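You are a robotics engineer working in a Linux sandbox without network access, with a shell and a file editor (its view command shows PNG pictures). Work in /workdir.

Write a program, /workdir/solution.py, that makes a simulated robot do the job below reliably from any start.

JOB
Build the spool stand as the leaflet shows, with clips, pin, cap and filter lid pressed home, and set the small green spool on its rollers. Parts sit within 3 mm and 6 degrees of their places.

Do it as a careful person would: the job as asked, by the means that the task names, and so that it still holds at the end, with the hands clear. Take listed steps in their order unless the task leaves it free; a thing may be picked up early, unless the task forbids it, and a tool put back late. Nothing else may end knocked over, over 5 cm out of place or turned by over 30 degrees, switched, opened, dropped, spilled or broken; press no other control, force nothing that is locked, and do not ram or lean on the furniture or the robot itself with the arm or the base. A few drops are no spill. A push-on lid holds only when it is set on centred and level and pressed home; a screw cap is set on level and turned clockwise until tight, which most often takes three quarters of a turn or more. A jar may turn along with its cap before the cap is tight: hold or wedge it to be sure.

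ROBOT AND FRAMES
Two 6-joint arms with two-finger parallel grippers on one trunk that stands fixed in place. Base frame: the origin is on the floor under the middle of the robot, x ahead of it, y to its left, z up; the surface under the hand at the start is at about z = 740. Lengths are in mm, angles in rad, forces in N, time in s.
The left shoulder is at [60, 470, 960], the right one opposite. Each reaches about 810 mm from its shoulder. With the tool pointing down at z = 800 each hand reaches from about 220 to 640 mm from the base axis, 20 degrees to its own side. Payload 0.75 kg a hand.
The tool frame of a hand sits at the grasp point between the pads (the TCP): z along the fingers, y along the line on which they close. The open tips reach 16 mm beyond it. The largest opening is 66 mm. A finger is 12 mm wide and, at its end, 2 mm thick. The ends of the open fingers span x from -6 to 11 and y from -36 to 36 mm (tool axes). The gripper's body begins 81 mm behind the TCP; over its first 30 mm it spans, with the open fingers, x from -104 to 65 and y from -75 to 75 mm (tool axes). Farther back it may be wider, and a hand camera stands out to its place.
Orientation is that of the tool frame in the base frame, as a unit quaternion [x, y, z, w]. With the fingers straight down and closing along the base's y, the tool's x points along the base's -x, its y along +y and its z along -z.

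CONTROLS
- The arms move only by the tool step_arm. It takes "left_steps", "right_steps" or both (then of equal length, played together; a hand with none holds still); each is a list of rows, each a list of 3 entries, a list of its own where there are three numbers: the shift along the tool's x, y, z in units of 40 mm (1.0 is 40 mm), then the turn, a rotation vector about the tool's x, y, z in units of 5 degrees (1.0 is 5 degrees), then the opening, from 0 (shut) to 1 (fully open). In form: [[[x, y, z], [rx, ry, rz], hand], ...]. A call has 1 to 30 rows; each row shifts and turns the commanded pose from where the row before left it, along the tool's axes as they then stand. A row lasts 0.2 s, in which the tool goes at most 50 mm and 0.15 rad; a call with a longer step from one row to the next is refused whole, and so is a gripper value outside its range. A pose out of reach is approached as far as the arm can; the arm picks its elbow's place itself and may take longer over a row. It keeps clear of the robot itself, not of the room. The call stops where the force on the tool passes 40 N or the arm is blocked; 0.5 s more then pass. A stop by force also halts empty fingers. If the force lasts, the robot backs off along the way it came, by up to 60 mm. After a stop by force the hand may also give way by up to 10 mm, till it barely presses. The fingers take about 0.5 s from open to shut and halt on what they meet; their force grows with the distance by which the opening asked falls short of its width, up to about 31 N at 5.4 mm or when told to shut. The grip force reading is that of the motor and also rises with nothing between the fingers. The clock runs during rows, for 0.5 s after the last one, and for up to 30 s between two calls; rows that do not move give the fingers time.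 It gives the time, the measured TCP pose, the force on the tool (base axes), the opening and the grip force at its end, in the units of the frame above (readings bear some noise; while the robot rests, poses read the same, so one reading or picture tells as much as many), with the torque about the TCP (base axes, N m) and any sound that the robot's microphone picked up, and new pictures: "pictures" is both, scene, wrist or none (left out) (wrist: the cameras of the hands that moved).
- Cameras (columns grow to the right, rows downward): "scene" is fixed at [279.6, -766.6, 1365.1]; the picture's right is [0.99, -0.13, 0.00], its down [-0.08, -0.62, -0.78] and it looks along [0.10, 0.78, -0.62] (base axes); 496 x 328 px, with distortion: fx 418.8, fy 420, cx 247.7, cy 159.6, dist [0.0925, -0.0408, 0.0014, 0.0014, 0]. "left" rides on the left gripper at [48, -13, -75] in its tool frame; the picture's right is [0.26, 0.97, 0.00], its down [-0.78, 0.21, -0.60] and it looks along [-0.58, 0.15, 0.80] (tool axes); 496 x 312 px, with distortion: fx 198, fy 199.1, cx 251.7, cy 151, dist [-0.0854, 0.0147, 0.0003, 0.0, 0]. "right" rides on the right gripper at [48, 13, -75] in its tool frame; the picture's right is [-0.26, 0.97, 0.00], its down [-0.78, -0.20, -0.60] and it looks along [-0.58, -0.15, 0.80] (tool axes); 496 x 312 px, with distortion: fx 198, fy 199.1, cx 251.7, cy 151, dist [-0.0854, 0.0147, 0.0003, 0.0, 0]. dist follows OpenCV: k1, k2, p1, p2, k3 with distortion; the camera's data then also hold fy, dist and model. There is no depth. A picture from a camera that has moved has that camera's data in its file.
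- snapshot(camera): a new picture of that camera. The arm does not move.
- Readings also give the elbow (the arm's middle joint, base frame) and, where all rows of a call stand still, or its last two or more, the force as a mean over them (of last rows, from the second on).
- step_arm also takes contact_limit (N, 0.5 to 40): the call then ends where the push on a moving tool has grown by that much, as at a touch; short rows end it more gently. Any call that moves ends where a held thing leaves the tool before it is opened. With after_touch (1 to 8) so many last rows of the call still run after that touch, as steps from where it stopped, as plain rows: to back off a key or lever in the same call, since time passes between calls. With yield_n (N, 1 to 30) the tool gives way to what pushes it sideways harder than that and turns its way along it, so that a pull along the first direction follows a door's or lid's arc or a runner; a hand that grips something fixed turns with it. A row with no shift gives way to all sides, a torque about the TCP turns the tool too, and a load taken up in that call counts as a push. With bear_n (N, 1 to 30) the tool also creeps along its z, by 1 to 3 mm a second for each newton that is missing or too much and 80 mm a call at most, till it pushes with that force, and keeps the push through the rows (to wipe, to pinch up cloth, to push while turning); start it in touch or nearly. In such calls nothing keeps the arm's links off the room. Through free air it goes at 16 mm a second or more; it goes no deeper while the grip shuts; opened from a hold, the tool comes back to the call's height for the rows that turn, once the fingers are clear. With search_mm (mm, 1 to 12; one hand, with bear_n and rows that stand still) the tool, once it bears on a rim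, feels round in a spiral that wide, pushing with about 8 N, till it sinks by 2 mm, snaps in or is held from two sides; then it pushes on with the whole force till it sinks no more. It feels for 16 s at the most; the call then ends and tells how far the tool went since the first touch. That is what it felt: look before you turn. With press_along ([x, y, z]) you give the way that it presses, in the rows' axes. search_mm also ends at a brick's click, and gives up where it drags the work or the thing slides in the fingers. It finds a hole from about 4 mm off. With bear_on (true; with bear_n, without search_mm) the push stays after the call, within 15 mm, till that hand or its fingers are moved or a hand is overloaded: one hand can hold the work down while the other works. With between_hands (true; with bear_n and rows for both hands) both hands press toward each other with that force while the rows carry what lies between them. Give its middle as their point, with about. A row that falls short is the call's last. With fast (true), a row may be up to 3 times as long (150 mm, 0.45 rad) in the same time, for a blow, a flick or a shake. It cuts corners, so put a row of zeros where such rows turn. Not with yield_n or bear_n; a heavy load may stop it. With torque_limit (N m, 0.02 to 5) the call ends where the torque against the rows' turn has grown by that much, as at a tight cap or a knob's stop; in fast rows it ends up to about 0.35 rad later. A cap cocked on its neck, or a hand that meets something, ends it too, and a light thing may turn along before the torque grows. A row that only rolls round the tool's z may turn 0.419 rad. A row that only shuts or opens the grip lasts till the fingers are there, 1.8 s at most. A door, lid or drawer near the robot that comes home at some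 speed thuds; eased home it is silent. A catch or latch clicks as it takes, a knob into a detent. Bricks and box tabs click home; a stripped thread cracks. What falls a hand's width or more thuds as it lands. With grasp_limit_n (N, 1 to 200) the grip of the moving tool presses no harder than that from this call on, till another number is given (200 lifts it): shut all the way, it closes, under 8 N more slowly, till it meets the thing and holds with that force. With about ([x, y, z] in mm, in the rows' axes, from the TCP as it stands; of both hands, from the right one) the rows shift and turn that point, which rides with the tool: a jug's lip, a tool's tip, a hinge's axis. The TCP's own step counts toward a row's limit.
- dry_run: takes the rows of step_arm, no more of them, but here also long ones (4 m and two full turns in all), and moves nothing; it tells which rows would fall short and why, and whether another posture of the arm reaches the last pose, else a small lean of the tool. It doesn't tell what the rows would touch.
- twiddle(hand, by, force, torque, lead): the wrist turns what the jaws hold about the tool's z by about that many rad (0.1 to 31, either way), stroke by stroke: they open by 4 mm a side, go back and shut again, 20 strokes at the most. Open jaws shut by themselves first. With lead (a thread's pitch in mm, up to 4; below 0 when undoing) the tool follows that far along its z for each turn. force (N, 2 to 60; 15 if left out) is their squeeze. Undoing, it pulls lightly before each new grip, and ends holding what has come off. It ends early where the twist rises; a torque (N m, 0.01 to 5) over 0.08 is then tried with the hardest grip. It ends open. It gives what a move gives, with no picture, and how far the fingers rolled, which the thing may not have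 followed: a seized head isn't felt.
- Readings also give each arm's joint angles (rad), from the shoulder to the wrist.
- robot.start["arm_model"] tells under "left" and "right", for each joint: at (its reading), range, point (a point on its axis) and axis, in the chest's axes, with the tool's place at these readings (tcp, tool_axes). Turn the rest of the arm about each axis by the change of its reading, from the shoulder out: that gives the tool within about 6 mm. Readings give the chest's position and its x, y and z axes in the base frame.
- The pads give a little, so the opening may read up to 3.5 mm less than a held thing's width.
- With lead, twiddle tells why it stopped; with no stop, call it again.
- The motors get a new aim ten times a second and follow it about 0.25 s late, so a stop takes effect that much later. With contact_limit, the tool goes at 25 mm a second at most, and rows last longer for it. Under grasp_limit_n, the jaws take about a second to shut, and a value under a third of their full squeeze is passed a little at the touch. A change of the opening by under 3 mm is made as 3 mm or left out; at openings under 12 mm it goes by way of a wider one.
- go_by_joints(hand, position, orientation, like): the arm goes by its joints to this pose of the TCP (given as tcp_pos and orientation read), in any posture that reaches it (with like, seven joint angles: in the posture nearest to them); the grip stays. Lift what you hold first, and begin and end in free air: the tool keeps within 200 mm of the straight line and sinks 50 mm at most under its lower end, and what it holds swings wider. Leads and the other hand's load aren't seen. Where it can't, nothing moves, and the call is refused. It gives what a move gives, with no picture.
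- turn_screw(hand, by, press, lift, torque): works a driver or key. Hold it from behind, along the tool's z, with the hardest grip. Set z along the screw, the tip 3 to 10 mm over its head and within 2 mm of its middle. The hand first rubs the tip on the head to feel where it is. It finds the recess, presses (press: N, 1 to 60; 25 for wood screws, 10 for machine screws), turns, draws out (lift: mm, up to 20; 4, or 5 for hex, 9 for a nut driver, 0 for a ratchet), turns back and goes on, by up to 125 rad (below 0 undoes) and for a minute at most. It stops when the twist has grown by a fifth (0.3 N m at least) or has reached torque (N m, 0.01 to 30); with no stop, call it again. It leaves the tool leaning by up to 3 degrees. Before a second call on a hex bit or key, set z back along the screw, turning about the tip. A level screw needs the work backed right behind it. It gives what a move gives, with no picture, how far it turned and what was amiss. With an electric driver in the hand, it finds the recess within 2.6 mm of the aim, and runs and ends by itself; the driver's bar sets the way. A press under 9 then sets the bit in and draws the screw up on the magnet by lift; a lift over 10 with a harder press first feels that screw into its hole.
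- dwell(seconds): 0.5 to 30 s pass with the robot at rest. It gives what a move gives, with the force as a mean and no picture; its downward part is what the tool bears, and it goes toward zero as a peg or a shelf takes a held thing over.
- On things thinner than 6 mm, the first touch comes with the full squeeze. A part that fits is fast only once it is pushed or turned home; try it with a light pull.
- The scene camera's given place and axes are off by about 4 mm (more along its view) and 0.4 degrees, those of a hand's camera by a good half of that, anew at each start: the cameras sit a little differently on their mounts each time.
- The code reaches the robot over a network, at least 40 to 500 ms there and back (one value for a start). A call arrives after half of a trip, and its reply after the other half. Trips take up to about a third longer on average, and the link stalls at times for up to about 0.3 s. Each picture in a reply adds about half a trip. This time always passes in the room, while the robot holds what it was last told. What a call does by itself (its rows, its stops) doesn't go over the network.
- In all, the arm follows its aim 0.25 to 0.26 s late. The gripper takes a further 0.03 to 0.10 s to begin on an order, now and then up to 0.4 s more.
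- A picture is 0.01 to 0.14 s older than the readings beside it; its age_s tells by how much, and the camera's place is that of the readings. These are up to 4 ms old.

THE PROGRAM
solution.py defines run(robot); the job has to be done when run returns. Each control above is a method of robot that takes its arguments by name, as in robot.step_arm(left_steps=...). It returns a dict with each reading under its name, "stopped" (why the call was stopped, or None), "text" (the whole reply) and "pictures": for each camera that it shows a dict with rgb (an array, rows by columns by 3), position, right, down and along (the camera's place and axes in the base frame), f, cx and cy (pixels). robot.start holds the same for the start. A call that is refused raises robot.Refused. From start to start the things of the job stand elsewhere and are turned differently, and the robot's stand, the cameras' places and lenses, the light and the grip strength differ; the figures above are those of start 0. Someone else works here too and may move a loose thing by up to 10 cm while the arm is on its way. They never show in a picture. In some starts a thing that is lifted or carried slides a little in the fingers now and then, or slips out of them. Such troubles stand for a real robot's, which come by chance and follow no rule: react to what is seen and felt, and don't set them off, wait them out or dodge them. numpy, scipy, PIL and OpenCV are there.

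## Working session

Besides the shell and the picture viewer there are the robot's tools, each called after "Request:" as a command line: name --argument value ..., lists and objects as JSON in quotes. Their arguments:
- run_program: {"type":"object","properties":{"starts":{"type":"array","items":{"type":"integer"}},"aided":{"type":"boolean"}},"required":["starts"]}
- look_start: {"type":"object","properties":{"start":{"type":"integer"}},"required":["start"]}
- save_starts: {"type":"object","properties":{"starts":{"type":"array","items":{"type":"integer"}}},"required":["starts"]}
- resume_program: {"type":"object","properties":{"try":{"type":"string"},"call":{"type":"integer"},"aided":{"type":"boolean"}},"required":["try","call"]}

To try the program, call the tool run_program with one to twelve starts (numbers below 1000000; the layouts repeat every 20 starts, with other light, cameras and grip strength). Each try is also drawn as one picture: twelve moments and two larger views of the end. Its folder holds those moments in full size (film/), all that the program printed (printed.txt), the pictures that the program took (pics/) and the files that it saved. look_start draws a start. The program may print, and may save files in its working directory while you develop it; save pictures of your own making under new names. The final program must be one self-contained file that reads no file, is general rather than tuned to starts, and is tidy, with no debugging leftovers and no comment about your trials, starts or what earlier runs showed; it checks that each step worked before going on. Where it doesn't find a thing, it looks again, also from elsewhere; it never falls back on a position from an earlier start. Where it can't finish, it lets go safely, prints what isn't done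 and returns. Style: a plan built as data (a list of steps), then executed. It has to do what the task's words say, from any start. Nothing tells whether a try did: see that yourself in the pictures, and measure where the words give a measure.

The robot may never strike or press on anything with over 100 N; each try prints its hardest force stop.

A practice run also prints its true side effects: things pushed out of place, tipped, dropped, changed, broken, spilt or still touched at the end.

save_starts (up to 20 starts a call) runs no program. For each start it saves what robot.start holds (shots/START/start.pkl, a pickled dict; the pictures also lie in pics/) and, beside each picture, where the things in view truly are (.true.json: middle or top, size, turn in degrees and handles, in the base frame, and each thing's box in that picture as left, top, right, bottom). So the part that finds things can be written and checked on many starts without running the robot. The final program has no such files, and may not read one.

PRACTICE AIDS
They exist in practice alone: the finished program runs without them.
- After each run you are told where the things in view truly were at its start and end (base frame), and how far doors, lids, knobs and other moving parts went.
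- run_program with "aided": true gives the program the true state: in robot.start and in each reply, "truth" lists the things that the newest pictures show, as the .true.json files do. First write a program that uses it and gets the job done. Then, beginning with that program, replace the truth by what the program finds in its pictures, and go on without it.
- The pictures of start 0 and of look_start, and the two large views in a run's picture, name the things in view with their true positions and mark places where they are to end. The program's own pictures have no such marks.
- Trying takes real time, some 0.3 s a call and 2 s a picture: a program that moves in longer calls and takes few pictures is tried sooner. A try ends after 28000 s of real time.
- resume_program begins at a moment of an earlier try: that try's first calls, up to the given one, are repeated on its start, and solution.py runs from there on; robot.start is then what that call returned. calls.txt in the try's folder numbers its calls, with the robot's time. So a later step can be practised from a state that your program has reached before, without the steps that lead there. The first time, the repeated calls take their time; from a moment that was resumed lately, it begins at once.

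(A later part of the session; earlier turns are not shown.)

```bash
cd /workdir && cat src/l_shop.py; cat dev/harness.py | head -160
```

```text
# ---------------------------------------------------------------- the workshop

FAMILIES = (("cheek",), ("roller",), ("spool",), ("clip",), ("pot", "lid"), ("wad", "cap"), ("pulley",), ("holder",))
OTHER = {"left": "right", "right": "left"}
CRUISE_Z, ABOVE_ALL_Z = 950.0, 912.0
COMFORT_REACH, ELBOW_ROOM, TRUNK_X = 585.0, 185.0, 210.0
NUDGED = spread((4, 4, 0), (0, 0, 4))
STRAYED = spread((4, 4, 2), (0.5, 0.5, 4))
BASE_HOLDS = [((POT_X, 32.3 * side, -11), yaw, 50.0) for side in (1, -1) for yaw in (0, np.pi)] + [
    ((94.2, 0, -11), yaw, 66.0) for yaw in both(np.pi / 2)]


class Trouble(Exception):
    """Something went wrong that a fresh attempt may mend."""


def lattice(*extents):
    return np.stack(np.meshgrid(*[np.linspace(a, b, 2 + int((b - a) / 14)) for a, b in extents]), -1).reshape(-1, 3)


GRIPPER_BODY = np.vstack([lattice((-17, 17), (-75, 75), (-100, -81)), lattice((20, 65), (-24, 24), (-90, -68)),
                          lattice((-104, 25), (-28, 28), (-140, -103))])
FINGER_SKIN = np.vstack([FINGER_TIP + t * (FINGER_WAIST - FINGER_TIP) for t in np.linspace(0, 1, 9)] + [FINGER_ROOT])


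def hand_points(opening):
    return np.vstack([GRIPPER_BODY] + [(FINGER_SKIN + (0, opening / 2, 0)) * (1, side, 1) for side in (1, -1)])


def overhang(T):
    """How far the gripper reaches past the work, toward the leaflet that leans back behind it."""
    return max(0.0, (carry(T, GRIPPER_BODY) @ (1, 0, -0.3)).max() + 0.3 * TABLE_Z - 590)


def raised(T, height):
    return shift(z=height) @ T


def drawn_back(T, distance):
    return T @ shift(z=-distance)


def lifted(side, T, height):
    """The pose at this height above another, drawn in toward the shoulder if it would be out of reach."""
    T = raised(T, max(0.0, height - T[2, 3]))
    wrist = T[:3, 3] - HAND_LENGTH * T[:3, 2] - shoulder(side)
    level = np.sqrt(max(594.0 ** 2 - wrist[2] ** 2, 0.0))
    return shift(*(wrist[:2] * min(0.0, level / np.linalg.norm(wrist[:2]) - 1))) @ T


def bearing(side, point):
    away = point - shoulder(side)
    return np.arctan2(away[1], away[0])


def viewpoint(hand, target, height, swing, least_lean=-10):
    """A tool pose whose camera looks at a point from this height, swung aside from the shoulder's line of sight."""
    for lean in np.arange(least_lean, 41, 5) * DEG:
        camera = downward(bearing(hand.side, target) + swing, lean) @ hand.camera.value
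        camera[:3, 3] = target + camera[:3, 2] * height / camera[2, 2]
        if within_reach(hand.side, camera @ inverse(hand.camera.value)):
            return camera @ inverse(hand.camera.value)
    return None


def lean_needed(side, places, point, yaws):
    """The least lean (degrees) that brings a point of the base within reach, leaning along one of these yaws."""
    away = spots(places, np.array([point]))[:, 0] - shoulder(side)[:2]
    far = np.linalg.norm(away, axis=1)
    along = far if yaws is None else np.max(
        [away[:, 0] * np.cos(places[:, 2] + yaw) + away[:, 1] * np.sin(places[:, 2] + yaw) for yaw in yaws], 0)
    room = COMFORT_REACH ** 2 - far ** 2 + along ** 2
    needed = np.where(room > 0, along - np.sqrt(np.abs(room)), HAND_LENGTH)
    return np.arcsin(np.clip(needed / HAND_LENGTH, 0, 1)) / DEG


def awkwardness(places):
    along, square = (0, np.pi), np.arange(4) * np.pi / 2
    leans = np.array([lean_needed("left", places, (CRADLE_X, y), along) for y in both(SLOT_Y)]
                     + [lean_needed("left", places, (CRADLE_X + x, 0), None) for x in both(NOTCH_X)]
                     + [lean_needed("right", places, (CRADLE_X + x, y), square)
                        for x in both(NOTCH_X) for y in both(SLOT_Y)]
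                     + [lean_needed("right", places, (x, 0), None) for x in (POT_X, PIN_X)])
    return leans.max(0) + 0.4 * leans.mean(0)


class Shop:
    """The two hands and what they know of the table."""

    def __init__(self, robot):
        self.belief, self.ground = Belief(), Ground()
        self.hands = {side: Hand(robot, side, self.belief) for side in OTHER}
        self.sight = Sight(self.belief, self.hands.values())
        self.base, self.base_found = Body("base", flat(420, 0, DECK_Z)), False
        self.working, self.laid_out, self.seats = None, None, {}
        for hand in self.hands.values():
            self.sight.calibrate_camera(hand)

    def use(self, side):
        """The hand of this side, once the other one is out of its way."""
        if self.working != side:
            self.park(self.hands[OTHER[side]])
            self.working = side
        return self.hands[side]

    def park(self, hand):
        self.travel(hand, shift(330, 0.8 * shoulder(hand.side)[1], 1000) @ downward(0), CRUISE_Z)

    def loose(self, *kinds):
        """The parts of these kinds that are not built in yet, those that were seen most often first."""
        bodies = [body for body in self.sight.bodies if body.kind in kinds and body not in self.seats]
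        return sorted(bodies, key=lambda body: -body.sightings)

    def loads(self, hand):
        return [body for body in self.sight.bodies if body.carrier is hand]

    def travel(self, hand, goal, height, look=False):
        """Goes up, across and down to a pose, at this height or as much higher as the things in the way need."""
        for height in height + np.arange(8) * 20:
            ways = [lifted(hand.side, hand.pose, height), lifted(hand.side, goal, height)]
            if min(self.clearance(hand, T, hand.grip) for T in hand.path(*ways, 130.0)) > 22:
                break
        if hand.adrift:
            hand.go(ways.pop(0), speed=200.0, free=False)
            hand.resync()
        return hand.go(*ways, goal, speed=200.0, look=look)

    def clearance(self, hand, T, opening, ignored=None):
        """How near the hand and its load come to any known thing in this pose."""
        loads = [body for body in self.loads(hand) if body is not ignored]
        points = carry(T, np.vstack([hand_points(opening)] + [
            carry(load.value, lattice(*zip(load.shape.low, load.shape.high))) for load in loads]))
        near = [body for body in self.sight.bodies if body not in loads + [ignored]
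                and np.linalg.norm(body.position - T[:3, 3]) < 170 + body.shape.radius]
        return min([solid.distance(carry(inverse(body.pose), points)).min()
                    for body in near for solid in body.shape.solids if not solid.cut] + [50.0])

    def look_at(self, hand, target, height, swing):
        """Takes a picture of a point of the table, from above the spool's height if that might stand anywhere."""
        lowest = TABLE_Z if self.sight.of_kind("spool") else ABOVE_ALL_Z
        self.use(hand.side)
        for height in height + np.arange(6) * 20:
            T = viewpoint(hand, np.array([*target, TRAY_Z]), height, swing * DEG)
            if T is not None and T[2, 3] > lowest and self.clearance(hand, T, hand.grip) > 25:
                return self.travel(hand, T, min(T[2, 3], CRUISE_Z), look=True)
        return False

    def watch(self, hand):
        """Has the other hand look at the base and this hand's load, and withdraw; tells whether it saw the base."""
        other, target = self.hands[OTHER[hand.side]], np.r_[hand.position[:2], DECK_Z + 40]
        arm, along = KDTree(arm_points(hand.side, hand.pose)), heading(self.base.pose) - bearing(other.side, target)
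        swings = sorted(np.arange(-75, 76, 15) * DEG, key=lambda swing: abs(wrap(swing - along, np.pi)))
        views = (viewpoint(other, target, height, swing, 15) for swing in swings for height in (180, 210))
        for T in filter(np.any, views):
            points = arm_points(other.side, T)
            if arm.query(points)[0].min() > ELBOW_ROOM and points[-6:, 0].min() > TRUNK_X and not overhang(T):
                other.grip = FULL_OPENING
                self.travel(other, T, T[2, 3], look=True)
                seen = self.sight.track(other, self.base, SHOVED) or self.sight.relocate(other, self.base)
                log('watch', seen, '%.0f %.2f' % (wrap(heading(T) - heading(self.base.pose), np.pi) / DEG, self.sight.worth), notes(other)); shot(self, other, 'watch', True)  # dev
                if seen:
                    self.see_closely(other, self.loads(hand))
                self.park(other)
                return seen
        log('nowatch')  # dev
        return False

    def see_closely(self, hand, loads):
        """Pins the base down by the parts on it, whose edges are crisper than its own, and then the given loads."""
        self.belief.doubt(self.base, NUDGED / 2)
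        for load in loads:
            self.belief.doubt(load, spread(0.3, 0.3))
        for body in [*self.seats, *loads]:
            self.sight.track(hand, body)

    def take_stock(self, hand):
        """Brings what is known of the loose things up to date with the hand's picture."""
        if self.base_found:
            self.sight.track(hand, self.base, SHOVED, recalibrate=True)
        else:
            self.base_found = self.sight.relocate(hand, self.base)
        for body in self.sight.bodies:
            if body.carrier is None and body is not self.base and np.linalg.norm(body.position - hand.position) < 330:
                drift = SHOVED if body.kind == "spool" else STRAYED
                if not self.sight.track(hand, body, drift) and self.sight.missing(hand, body):
                    self.forget(body)
        for family in FAMILIES:
            self.discover(hand, family)
        self.sight.mask_whole_fingers(hand)
        self.ground.add(hand, self.base if self.base_found else None)
        shot(self, hand, 'stock')  # dev

    def discover(self, hand, family):
        """Takes in new parts of one colour. Where one kind seems too many, its look-alikes are told apart afresh."""
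        for kind in family if len(family) > 1 else ():
            for body in self.loose(kind) if len(self.sight.of_kind(kind)) > KIT[kind] else ():
                self.forget(body)
        built = Counter(body.kind for body in self.seats)
        kinds = [kind for kind in family if built[kind] < max(KIT[kind], 1)]
        if kinds:
            self.sight.discover(hand, kinds)

    def forget(self, body):
        log('forget', body.kind, body.position)  # dev
        self.belief.drop(body)
        self.seats.pop(body, None)

    def knows(self, count, kinds):
        """Whether so many loose parts are known; one that may have fallen anyhow needs a second sighting."""
        return count <= sum(body.sightings > 0 or body.kind not in self.sight.fallen for body in self.loose(*kinds))

    def review(self, hand, place):
        """Has a fresh look at what is around a place."""
        if self.look_at(hand, place, 220, 0):
            self.take_stock(hand)

    def look_around(self, side, views, until=lambda: False):
        """Looks from one viewpoint after another, unless what is sought is known."""
        sign = 1 if side == "left" else -1
        for x, y, height, swing in views:
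            if not until() and self.look_at(self.hands[side], (x, sign * y), height, sign * swing):
                self.take_stock(self.hands[side])

    def search(self, side, near, found):
        """Looks for something with this hand, around a place first, and then with the other hand."""
        for side in (side, OTHER[side]):
            x, y = near[0], near[1] * (1 if side == "left" else -1)
            views = sorted(SURVEY + SEARCH, key=lambda view: np.hypot(view[0] - x, view[1] - y))
            self.look_around(side, [(x, y, 220, swing) for swing in (40, -40, 0) if y > -120] + views, found)
        return found()

    def find_base(self, side):
        if not self.search(side, self.base.position, lambda: self.base_found):
            raise Trouble("the base is nowhere to be seen")

    def see_base(self, hand):
        """Tracks the base in the newest picture, or else from farther off; tells whether that picture served."""
        if self.sight.track(hand, self.base, SHOVED):
            return True
        log('base unseen %.2f' % self.sight.worth); shot(self, hand, 'nobase', True)  # dev
        if not (self.loads(hand) and self.watch(hand)):
            self.base_found = False
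            self.find_base(OTHER[hand.side] if self.loads(hand) else hand.side)
        return False

    def place_of_base(self):
        return np.r_[self.base.position[:2], heading(self.base.pose)]

    def best_base_hold(self, route):
        """The hand and hold that take the base farthest along its route."""
        options = []
        for side in self.hands:
            for point, yaw, opening in BASE_HOLDS:
                outer = np.array([point[:2]]) + unit(np.array([point[0] - POT_X, point[1]])) * (opening / 2 + 4)
                room = self.ground.room_at(spots(route, outer))[:, 0]
                for lean in np.arange(-20, 31, 10) * DEG:
                    grip, count = hold(point, yaw, lean), 0
                    tools = [flat(x, y, DECK_Z, turn) @ grip for x, y, turn in route]
                    if not within_reach(side, raised(tools[0], 50)) or room[0] < 3:
                        continue
                    while (count < len(route) and within_reach(side, tools[count]) and room[count] > 1 and
                           abs(joints_for(side, tools[count])[5] - joints_for(side, tools[max(count - 1, 0)])[5]) < 1):
                        count += 1
                    options.append((count - 0.1 * abs(lean) / DEG, count, side, grip, opening))
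        return max(options, key=lambda option: option[0], default=(0, 0, None, None, 0))[1:]

    def position_base(self):
        """Slides the base over the bare table to where both hands reach all its seats with ease."""
        worthwhile = 4
        for _ in range(8):
            self.find_base("right")
            self.ground.draw()
            route = self.ground.route(self.place_of_base(), awkwardness)
            now, then = awkwardness(route[[0, -1]])
            count, side, grip, opening = self.best_base_hold(route)
            log('route', len(route), route[0] * (1, 1, 1 / DEG), route[-1] * (1, 1, 1 / DEG), '%.0f -> %.0f' % (now, then), count, side)  # dev
            if now < then + worthwhile or count < 2:
                return
            hand = self.use(side)
            if self.grasp_base(hand, grip, opening):
                try:
                    self.drag_base(hand, route[:count])
                finally:
                    hand.set_grip(opening)
                hand.go(raised(hand.pose, 60), look=True, free=False)
                if self.see_base(hand):
                    self.take_stock(hand)
                worthwhile += 2

    def grasp_base(self, hand, grip, opening):
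        """Grips the base between its pot hole and its rim, unless it has been moved meanwhile."""
        hand.grip, expected = opening, self.base.pose
        self.travel(hand, raised(expected @ grip, 50), 880.0, look=True)
        for _ in range(4):
            if not self.see_base(hand) or np.abs(gap(expected, self.base.pose) / NUDGED.clip(1e-2)).max() > 3:
                return False
            above = raised(self.base.pose @ grip, 22)
            if (np.abs(gap(hand.pose, above)[:3]) < (1.5, 1.5, 4)).all():
                break
            hand.settle(above, (1.5, 1.5, 4), look=True)
        hand.go(self.base.pose @ grip, speed=60, free=False)
        log('base down', fmt(gap(hand.pose, self.base.pose @ grip)))  # dev
        if gap(self.base.pose @ grip, hand.pose)[2] < 5:
            hand.set_grip(0)
            if hand.opening > 25:
                return True
            hand.set_grip(opening)
        hand.go(raised(hand.pose, 40), free=False)
        return False

    def drag_base(self, hand, route):
        self.belief.doubt(self.base, spread((1.5, 1.5, 0), (0, 0, 1)))
        grip = inverse(self.base.pose) @ hand.pose
        tools = [flat(x, y, DECK_Z, turn) @ grip for x, y, turn in route]
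        moving, lead = hand.go(*tools, speed=60, free=False), np.zeros(6)
        for _ in range(3):
            behind = gap(hand.pose, tools[-1]) * (1, 1, 0, 0, 0, 1)
            if moving and np.linalg.norm(behind[:2]) > 4:
                lead += 0.8 * behind
                moving = hand.go(nudge(tools[-1], lead), speed=40, free=False)
                log('slid', fmt(gap(hand.pose, tools[-1])), hand.force)  # dev
        T = hand.pose @ inverse(grip)
        log('slid', fmt(gap(T, flat(*route[-1, :2], DECK_Z, route[-1, 2]))), hand.force, notes(hand))  # dev
        self.base.value = flat(T[0, 3], T[1, 3], DECK_Z, heading(T))
        self.belief.doubt(self.base, spread((6, 6, 0), (0, 0, 4)))
        hand.go(hand.pose, free=False)




# ================================================================ DEV HARNESS
import io, pickle, time, traceback, os
np.set_printoptions(suppress=True, precision=1, linewidth=170)


TAPS = []
REPLIES = []


class Tap:
    def __init__(self, robot, calls=0):
        self._robot, self.calls, self.pics, self.last = robot, calls, 0, robot.start
        TAPS[:] = [self]

    def __getattr__(self, name):
        f = getattr(self._robot, name)
        if name not in ("step_arm", "dwell", "go_by_joints", "snapshot", "dry_run", "twiddle"):
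            return f

        def call(*a, **k):
            self.calls += 1
            r = f(*a, **k)
            self.last = r
            REPLIES.append((self.calls, name, k, r))
            self.pics += len(r.get("pictures") or {})
            return r
        return call


class Pk(pickle.Pickler):
    def persistent_id(self, o):
        if isinstance(o, Tap) or type(o).__name__ == 'NoRobot':
            return ("robot", "")
        if isinstance(o, type) and globals().get(o.__name__) is o and o.__module__ == __name__:
            return ("cls", o.__name__)
        return None


class NoRobot:
    calls = 0


def dump(obj, name):
    with open(name, "wb") as f:
        Pk(f, 4).dump(obj)


def load(name, robot=None):
    class Un(pickle.Unpickler):
        def persistent_load(self, p):
            return (robot or NoRobot()) if p[0] == "robot" else globals()[p[1]]
    with open(name, "rb") as f:
        return Un(f).load()


def _view_state(v):
    d = dict(v.__dict__)
    d["light"] = np.float16(d["light"])
    return d


def _view_restore(v, d):
    v.__dict__.update(d)
    v.light = np.float32(v.light)


View.__getstate__, View.__setstate__ = _view_state, _view_restore
Hand.__getstate__ = lambda h: {**h.__dict__, "reply": {k: v for k, v in h.reply.items() if k != "pictures"}}


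def draw(hand, sightings, scale=2, hidden=True):
    v = hand.view
    im = (np.clip(v.light, 0, 1) ** (1 / 2.4) * 255).astype(np.uint8)[..., ::-1].copy()
    im = cv2.resize(im, None, fx=scale, fy=scale, interpolation=cv2.INTER_CUBIC)
    for b, e in sightings:
        T = inverse(hand.camera.pose) @ b.pose
        px = v.project(carry(T, e.points))
        good = (np.abs(e.misses(v, T)[0]) < 1) & (e.strength > 0.1) if e.strength is not None else np.ones(len(px), bool)
        for p, g in zip(px, good):
            cv2.circle(im, tuple(int(a) for a in np.rint(((p + 0.5) * scale - 0.5) * 8)), 6, (0, 255, 0) if g else (0, 0, 255), -1, cv2.LINE_AA, 3)
    return im[::-1, ::-1].copy()


def overlay(sight, hand, scale=2, bodies=None):
    out = []
    sight.mask_fingers(hand)
    for b in (sight.bodies if bodies is None else bodies):
        placed = sight.placed(hand, b)
        if carry(placed[0][1], b.shape.middle)[2] > 10:
            e = visible_edges(hand.view, placed, 0)
            if len(e.points) > 1:
                e.search(hand.view, placed[0][1], 2)
                out.append((b, e))
    return draw(hand, out, scale)


def shot(shop, hand, tag, state=False):
    if hand.view is None:
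        return
    name = "v%04d_%s" % (hand.robot.calls, tag)
    cv2.imwrite(name + ".jpg", overlay(shop.sight, hand), [cv2.IMWRITE_JPEG_QUALITY, 88])
    if state:
        shots, shop.ground.shots = shop.ground.shots, []
        dump(shop, name + ".pkl")
        shop.ground.shots = shots


def fmt(g):
    return "[%.1f %.1f %.1f | %.1f %.1f %.1f]" % (*g[:3], *(np.asarray(g[3:]) / DEG))


def raw(hand, tag):
    cv2.imwrite("r%04d_%s.png" % (hand.robot.calls, tag), hand.reply["pictures"][hand.side]["rgb"][::-1, ::-1, 2::-1])


def resume(robot, path):
    robot = Tap(robot, int(''.join(c for c in os.path.basename(path) if c.isdigit())[:4]))
    return robot, load('/workdir/runs/' + path, robot)


def notes(hand):
    return ' / '.join(l for l in hand.reply['text'].split('\n') if not l.startswith(('left_', 'right_', 'chest', 'time_s')) and 'joints allow' not in l and 'picture' not in l and 'stops so far' not in l)


LOG = []
_send = Hand.send


def _logged_send(self, commands, look=False, **options):
    ok = _send(self, commands, look, **options)
    r = self.reply
    LOG.append(dict(call=self.robot.calls, side=self.side, command=self.command, reading=self.reading, force=self.force, pose=self.pose,
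                    torque=np.array(r[self.side + "_torque"]), notes=notes(self), options=options, t=r["time_s"], ok=ok, last=commands[-1]))
    return ok


Hand.send = _logged_send


def save_log():
    pickle.dump(LOG, open('log.pkl', 'wb'))
    pickle.dump([TAPS[0]._robot.start] + REPLIES, open('replies.pkl', 'wb'))


def log(*a):
    print('%3d' % (TAPS[0].calls if TAPS else 0), *a)


def finish(shop):
    save_log()
    for side in ('right', 'left'):
        pass
    print('.' + '\n' * 2500)
```

```bash
cd /workdir && ls runs/075_start580/pics | awk '/png/' | tr '\n' ' ' | head -c 3000; echo; awk '$2>355 && $2<740' runs/075_start580/calls.txt | awk '{printf "%s:%s%s ", $1, $2, ($4=="step_arm"?"":"("$4")")}'
```

```text
000_left.png 000_right.png 000_scene.png 007_right.png 009_right.png 011_right.png 012_right.png 014_right.png 015_right.png 019_left.png 020_left.png 022_left.png 023_left.png 025_left.png 027_left.png 029_left.png 031_left.png 034_left.png 049_left.png 050_left.png 052_left.png 054_left.png 057_left.png 058_left.png 069_left.png 070_left.png 073_left.png 075_left.png 077_left.png 079_left.png 081_left.png 090_left.png 091_left.png 093_left.png 094_left.png 099_left.png 101_left.png 103_left.png 114_left.png 115_left.png 117_left.png 119_left.png 121_left.png 122_left.png 132_left.png 135_right.png 136_right.png 140_right.png 142_right.png 143_right.png 154_right.png 155_right.png 157_right.png 160_right.png 162_right.png 163_right.png 171_right.png 172_right.png 173_right.png 179_right.png 181_right.png 182_right.png 201_right.png 202_right.png 203_right.png 206_right.png 208_right.png 210_right.png 211_right.png 215_right.png 216_right.png 224_right.png 225_right.png 237_right.png 238_right.png 244_right.png 245_right.png 256_right.png 257_right.png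 267_right.png 268_right.png 280_right.png 281_right.png 291_right.png 326_right.png 327_right.png 328_right.png 329_right.png 331_right.png 333_right.png 334_right.png 346_right.png 347_right.png 360_right.png 361_right.png 370_right.png 371_right.png 382_right.png 395_right.png 396_right.png 397_right.png 399_right.png 404_right.png 406_right.png 407_right.png 418_right.png 419_right.png 430_right.png 431_right.png 440_right.png 441_right.png 452_right.png 459_right.png 460_right.png 461_right.png 462_right.png 464_right.png 467_right.png 468_right.png 476_right.png 477_right.png 486_right.png 487_right.png 497_right.png 498_right.png 509_right.png 517_right.png 518_right.png 519_right.png 520_right.png 522_right.png 524_right.png 525_right.png 534_right.png 535_right.png 547_right.png 548_right.png 557_right.png 558_right.png 570_right.png 581_right.png 582_right.png 583_right.png 584_right.png 586_right.png 588_right.png 589_right.png 598_right.png 599_right.png 610_right.png 611_right.png 621_right.png 622_right.png 631_right.png 643_right.png 644_right.png 645_right.png 646_right.png 648_right.png 650_right.png 651_right.png 661_right.png 662_right.png 672_right.png 673_right.png 683_right.png 684_right.png 693_right.png 701_right.png 702_right.png 704_right.png 705_right.png 708_right.png 710_right.png 711_right.png 721_right.png 722_right.png 731_right.png 732_right.png 742_right.png 743_right.png 752_right.png 761_right.png 
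137:359.6 138:362.1 139:363.8 140:365.1 141:366.4 142:367.7 143:369.2 144:371.3 145:376.9 146:382.5 147:384.5 148:385.9 149:387.4 150:388.8 151:390.1 152:391.4 153:392.8 154:394.3 155:395.6 156:397.5 157:399.5 158:400.8 159:402.2 160:403.5 161:404.8 162:406.3 163:408.1 164:414.3 165:416.9 166:418.7 167:420.1 168:421.7 169:423.8 170:429.3 171:433.6 172:435.6 173:437.4 174:438.9 175:440.5 176:442.2 177:446.4 178:448.5 179:449.9 180:451.2 181:452.6 182:454.1 183:455.7 184:457.4 185:462.5 186:464.4 187:465.9 188:467.5 189:468.8 190:470.1 191:472.1 192:473.9 193:475.3 194:476.7 195:478.3 196:480.1 197:485.2 198:487.1 199:488.4 200:489.7 201:491.5 202:493.0 203:494.8 204:497.5 205:499.9 206:501.2 207:502.6 208:504.1 209:505.5 210:506.8 211:508.7 212:510.6 213:512.1 214:514.1 215:518.9 216:521.1 217:522.6 218:523.9 219:525.3 220:526.7 221:528.5 222:530.5 223:532.0 224:533.9 225:538.0 226:540.2 227:541.5 228:543.0 229:544.6 230:545.9 231:547.2 232:548.5 233:549.9 234:551.8 235:553.7 236:555.2 237:557.1 238:562.7 239:565.0 240:566.6 241:567.9 242:569.2 243:570.6 244:572.5 245:574.5 246:576.0 247:577.9 248:584.1 249:585.6 250:586.9 251:588.4 252:589.8 253:591.1 254:592.4 255:593.7 256:595.2 257:596.6 258:597.9 259:599.3 260:600.6 261:602.1 262:603.6 263:605.0 264:606.3 265:607.9 266:609.3 267:610.6 268:612.2 269:613.5 270:614.9 271:616.5 272:617.9 273:619.2 274:620.8 275:622.1 276:623.4 277:625.0 278:626.3 279:627.8 280:629.6 281:633.8 282:639.0 283:641.7 284:643.5 285:645.0 286:646.9 287:652.5 288:658.6 289:660.5 290:661.9 291:663.2 292:664.6 293:666.2 294:667.5 295:668.9 296:670.8 297:672.7 298:674.3 299:676.2 300:680.8 301:682.8 302:684.3 303:685.7 304:687.1 305:688.4 306:689.8 307:691.8 308:693.8 309:695.1 310:696.4 311:697.9 312:699.9 313:704.8 314:706.8 315:708.3 316:709.6 317:711.0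 318:712.4 319:714.3 320:716.3 321:717.9 322:719.9 323:723.5 324:725.6 325:727.0 326:728.5 327:729.9 328:731.2 329:732.5 330:734.4 331:736.5 332:738.1 
```

```bash
cd /workdir && cat > tmp/mont.py <<'E'
import sys, glob, cv2, numpy as np
run, a, b = sys.argv[1], int(sys.argv[2]), int(sys.argv[3])
cols = int(sys.argv[4]) if len(sys.argv) > 4 else 4
sc = float(sys.argv[5]) if len(sys.argv) > 5 else 1
fs = [f for f in sorted(glob.glob(f'runs/{run}/pics/*.png')) if a <= int(f.split('/')[-1].split('_')[0]) <= b]
ims = []
for f in fs:
    im = cv2.imread(f)[::-1, ::-1][40:300, 70:430].copy()
    im = cv2.resize(im, None, fx=sc, fy=sc, interpolation=cv2.INTER_CUBIC)
    cv2.putText(im, f.split('/')[-1][:-4], (4, 16), 0, 0.55, (0, 255, 255), 2)
    ims.append(im)
while len(ims) % cols: ims.append(ims[0] * 0)
cv2.imwrite('tmp/mont.png', np.vstack([np.hstack(ims[i:i + cols]) for i in range(0, len(ims), cols)]))
print(len(fs))
E
python3 tmp/mont.py 075_start580 171 291 5 0.9
```

```text
28
```

View /workdir/tmp/mont.png

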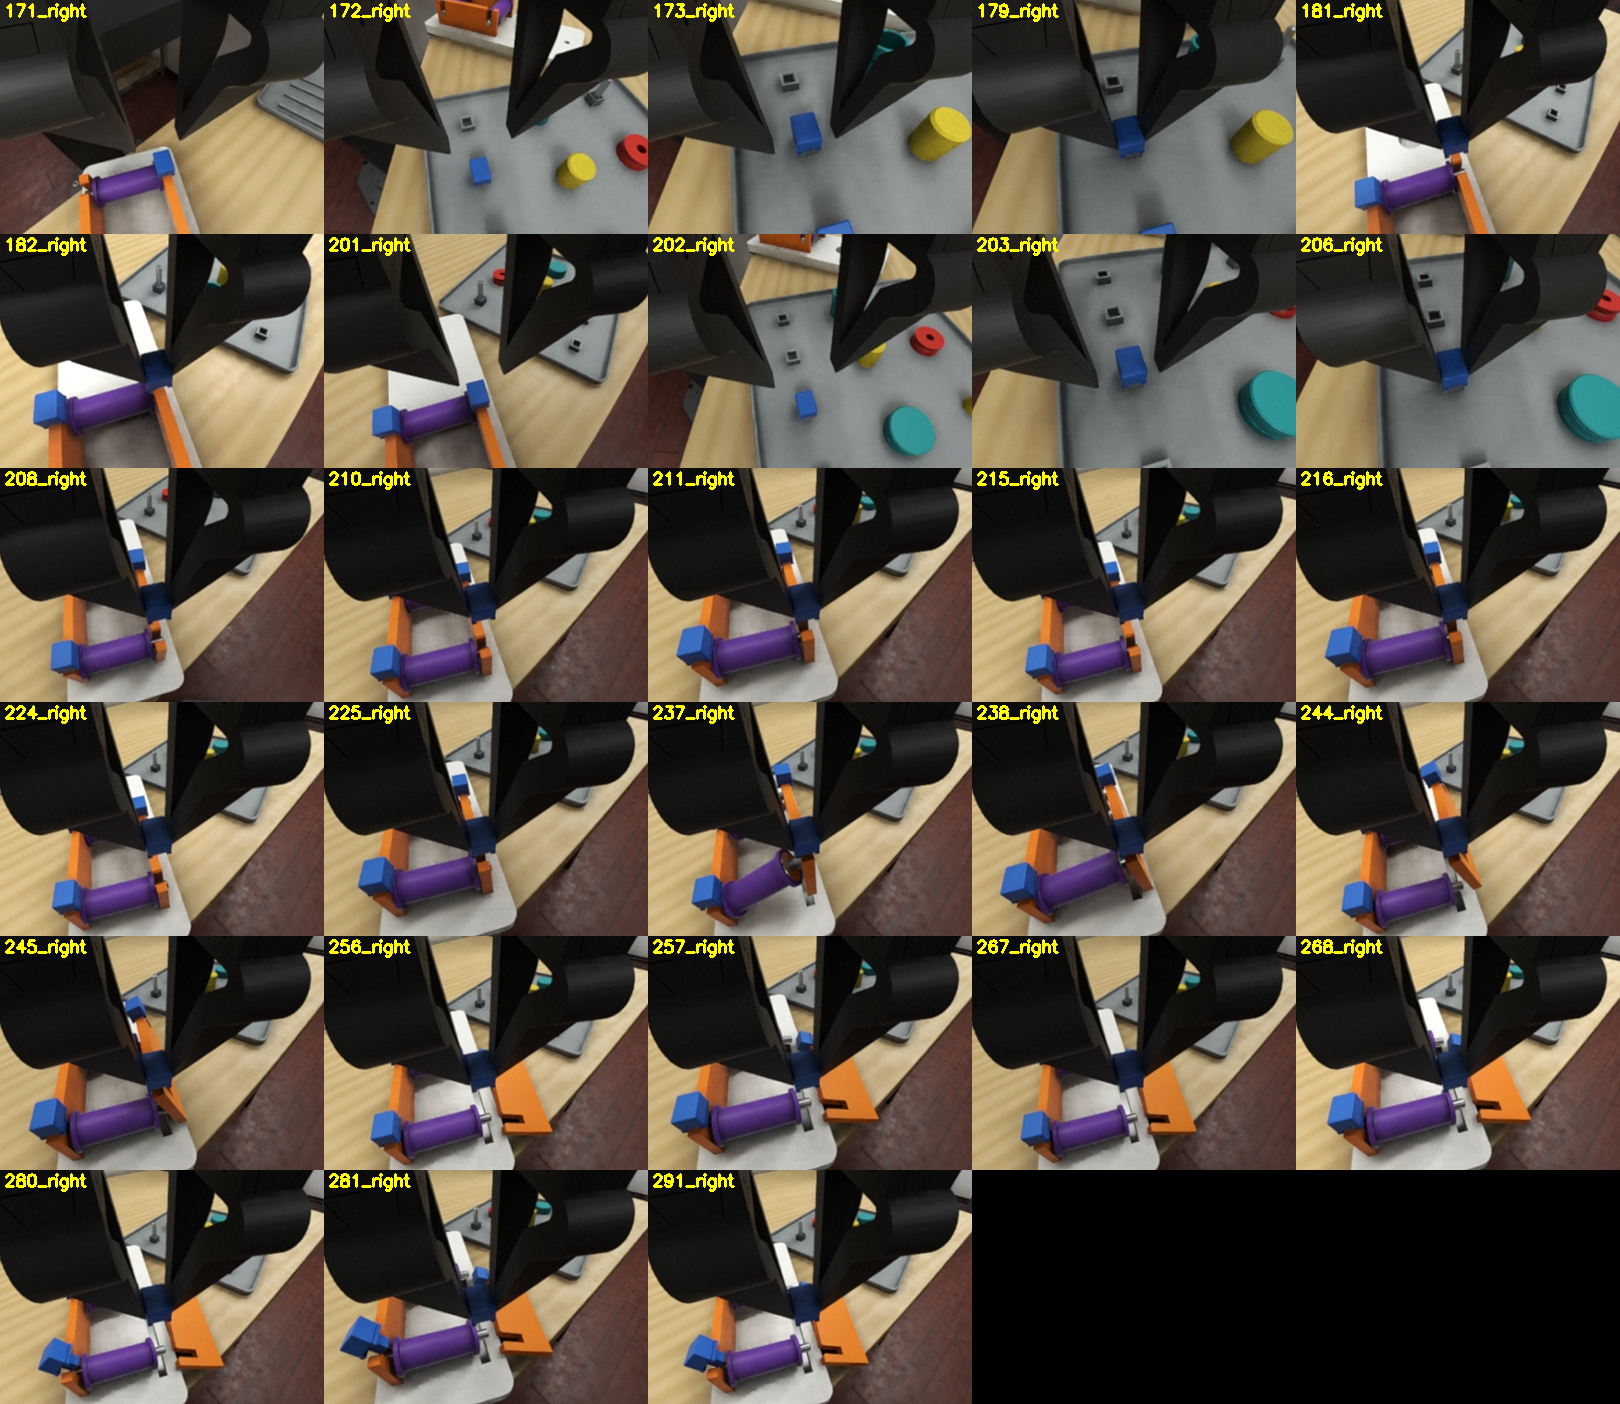

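```bash
cd /workdir && cat src/d_shapes.py; ls runs/075_start590/pics | grep png | tr '\n' ' ' | tail -c 900; echo; tail -130 runs/075_start590/calls.txt | awk '{printf "%s:%s%s ", $1, $2, ($4=="step_arm"?"":"("$4")")}'
```

```text
# ---------------------------------------------------------------- the parts

TABLE_Z, TRAY_Z, DECK_Z = 740.0, 744.0, 760.0
CRADLE_X, SLOT_Y, POT_X, PIN_X, NOTCH_X = -47.5, 34.0, 51.5, 100.5, 38.0
FINGER_TIP = np.array([[10.4, -0.1, 15.3], [0.4, -0.1, 15.3], [10.4, 1.7, 15.3], [0.4, 1.7, 15.3]])
FINGER_WAIST = np.array([[23.5, 5.7, -44], [-21.1, 5.9, -44], [21.8, 28.6, -44], [-10, 20, -44]])
ROOT_PROFILE = (24, -43), (29, -47), (28.5, -52), (17.5, -72), (-3, -72), (-21, -55), (-20, -43)
FINGER_ROOT = np.array([[x, y, z] for x, z in ROOT_PROFILE for y in (8 + x / 7.5, 27.2)])


def rounded_plate(x, y, z, corner, **more):
    posts = [post(2 * corner, z, u * (x - corner), v * (y - corner), **more) for u in (1, -1) for v in (1, -1)]
    return [box(both(x), both(y - corner), z, **more), box(both(x - corner), both(y), z, **more)] + posts


def make_shapes():
    """Wheels have their origin on their axis, the base on its top face, the others in the middle of their foot."""
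    hole = dict(cut=True, edges="top")
    neck = (FINGER_TIP + FINGER_WAIST) / 2
    fingers = {(name, side): Shape("black", [Hull(np.vstack(ends) * (1, side, 1))])
               for name, ends in (("tip", (FINGER_TIP, neck)), ("blade", (neck, FINGER_WAIST))) for side in (1, -1)}
    return {
        **fingers,
        "base": Shape("white", rounded_plate(122.5, 50, (-20, 0), 10.5, edges="top") + [
            box((CRADLE_X - 50, CRADLE_X + 50), (y - 4.2, y + 4.2), (-14, 0), **hole) for y in both(SLOT_Y)] + [
            post(31, (-14, 0), POT_X, **hole), post(8.6, (-14, 0), PIN_X, **hole)]),
        "cheek": Shape("orange", [box(both(49.5), both(3.8), (0, 52))] + [
            box((x - 4.4, x + 4.4), both(3.8), (30.7, 52), cut=True) for x in both(NOTCH_X)]),
        "roller": Shape("purple", [shaft(22, both(25.5)), shaft(28, (25.5, 28.5)), shaft(28, (-28.5, -25.5)),
                                   shaft(8, both(40), colour="steel", edges="none")]),
        "clip": Shape("blue", [box(both(8.6), both(6.8), (12, 23.8)), box(both(4.2), both(3.6), (0, 12), edges="none"),
                               box(both(8.6), (4, 6.8), (10, 12)), box(both(8.6), (-6.8, -4), (10, 12))]),
        "pot": Shape("teal", [post(30, (0, 34)), post(24, (10, 34), **hole)]),
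        "wad": Shape("yellow", [post(21.6, (0, 28)), post(18, (28, 30), edges="top")]),
        "lid": Shape("teal", [post(36, (0, 16))]),
        "pin": Shape("steel", [post(8, (0.5, 39.2)), post(7.4, (39.2, 40), colour="black", edges="top")]),
        "holder": Shape("steel", [box(both(7), both(7), (0, 12), colour="grey"), post(8, (0, 39.2)),
                                  box(both(4.9), both(4.9), (11, 12.05), colour="black", edges="top")]),
        "pulley": Shape("red", [post(32, (0, 3.6)), post(26, (3.6, 10.4)), post(32, (10.4, 14)),
                                post(9, (0, 14), **hole)]),
        "cap": Shape("yellow", [post(16, (0, 14)), post(14.4, (14, 15), edges="top")]),
        "spool": Shape("green", [shaft(140, (19.5, 22.5), colour="black"), shaft(140, (-22.5, -19.5), colour="black"),
                                 shaft(128, both(19.5), edges="none")]),
    }


SHAPES = make_shapes()
SYMMETRY = {"base": 360, "cheek": 180, "roller": 180, "clip": 180, "spool": 180, "holder": 90}
# The attitudes, besides the upright one, in which a part that has fallen tends to lie.
TOPPLED = {"cheek": [spin(X, 90 * DEG)], "clip": [spin(axis, 90 * DEG) for axis in (X, Y)],
           "spool": [spin(X, angle * DEG) for angle in (90, 70)]}
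# How a part comes to rest in its seat when one of its ends has missed it.
ASKEW = {"cheek": [shift(4 * end, 0, 7.3) @ spin(Y, -8.4 * end * DEG) for end in (1, -1)]}


png 208_right.png 209_right.png 210_right.png 213_right.png 215_right.png 216_right.png 223_right.png 224_right.png 226_right.png 228_right.png 230_right.png 231_right.png 241_right.png 242_right.png 243_right.png 245_right.png 247_right.png 248_right.png 257_right.png 260_right.png 261_right.png 264_right.png 266_right.png 267_right.png 280_right.png 283_right.png 284_right.png 285_right.png 286_right.png 289_right.png 292_right.png 293_right.png 294_right.png 295_right.png 296_right.png 297_right.png 299_right.png 300_right.png 301_right.png 302_right.png 303_right.png 304_right.png 306_right.png 309_right.png 310_right.png 311_right.png 313_right.png 315_right.png 318_right.png 319_right.png 320_right.png 321_right.png 323_right.png 326_right.png 327_right.png 328_right.png 329_right.png 332_right.png 335_right.png 336_right.png 337_right.png 338_right.png 342_right.png 345_right.png 
174:375.4 175:381.3 176:383.2 177:384.7 178:386.1 179:387.9 180:390.3 181:395.2 182:396.8 183:397.9 184:399.2 185:400.4 186:401.5 187:403.0 188:404.5 189:408.2 190:410.1 191:411.4 192:412.7 193:414.5 194:417.4 195:422.6 196:424.0 197:425.1 198:426.2 199:427.5 200:428.6 201:429.9 202:431.1 203:432.6 204:434.0 205:438.5 206:440.4 207:441.9 208:443.7 209:445.5 210:448.7 211:452.5 212:453.9 213:454.9 214:456.2 215:464.8 216:466.7 217:467.8 218:469.2 219:470.8 220:473.8 221:474.7(go_by_joints) 222:476.8 223:478.9 224:480.5 225:481.8 226:483.5 227:488.1 228:490.4 229:491.9 230:493.0 231:494.1 232:495.2 233:496.5 234:514.0 235:515.9 236:517.1 237:518.2 238:519.3 239:520.6 240:522.1 241:526.1 242:527.0(go_by_joints) 243:531.6 244:535.5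 245:539.7 246:544.7 247:548.4 248:552.1 249:553.5 250:554.8 251:556.3 252:559.4 253:563.2 254:568.0 255:571.2 256:574.8 257:578.6 258:582.3 259:586.4 260:589.0 261:593.6 262:595.7 263:597.3 264:598.6 265:600.1 266:601.4 267:602.9 268:604.9 269:609.5 270:611.6 271:613.1 272:614.4 273:615.7 274:617.2 275:618.7 276:620.7 277:624.7 278:626.9 279:628.4 280:629.7 281:631.0 282:632.3 283:633.8 284:635.9 285:640.0 286:642.0 287:643.6 288:644.9 289:646.3 290:647.5 291:649.0 292:651.1 293:655.4 294:657.5 295:659.1 296:660.3 297:661.4 298:662.6 299:664.2 300:665.5 301:667.0 302:668.6 303:671.8 
```

```bash
cd /workdir && python3 tmp/mont.py 075_start590 257 321 5 0.9
```

```text
34
```

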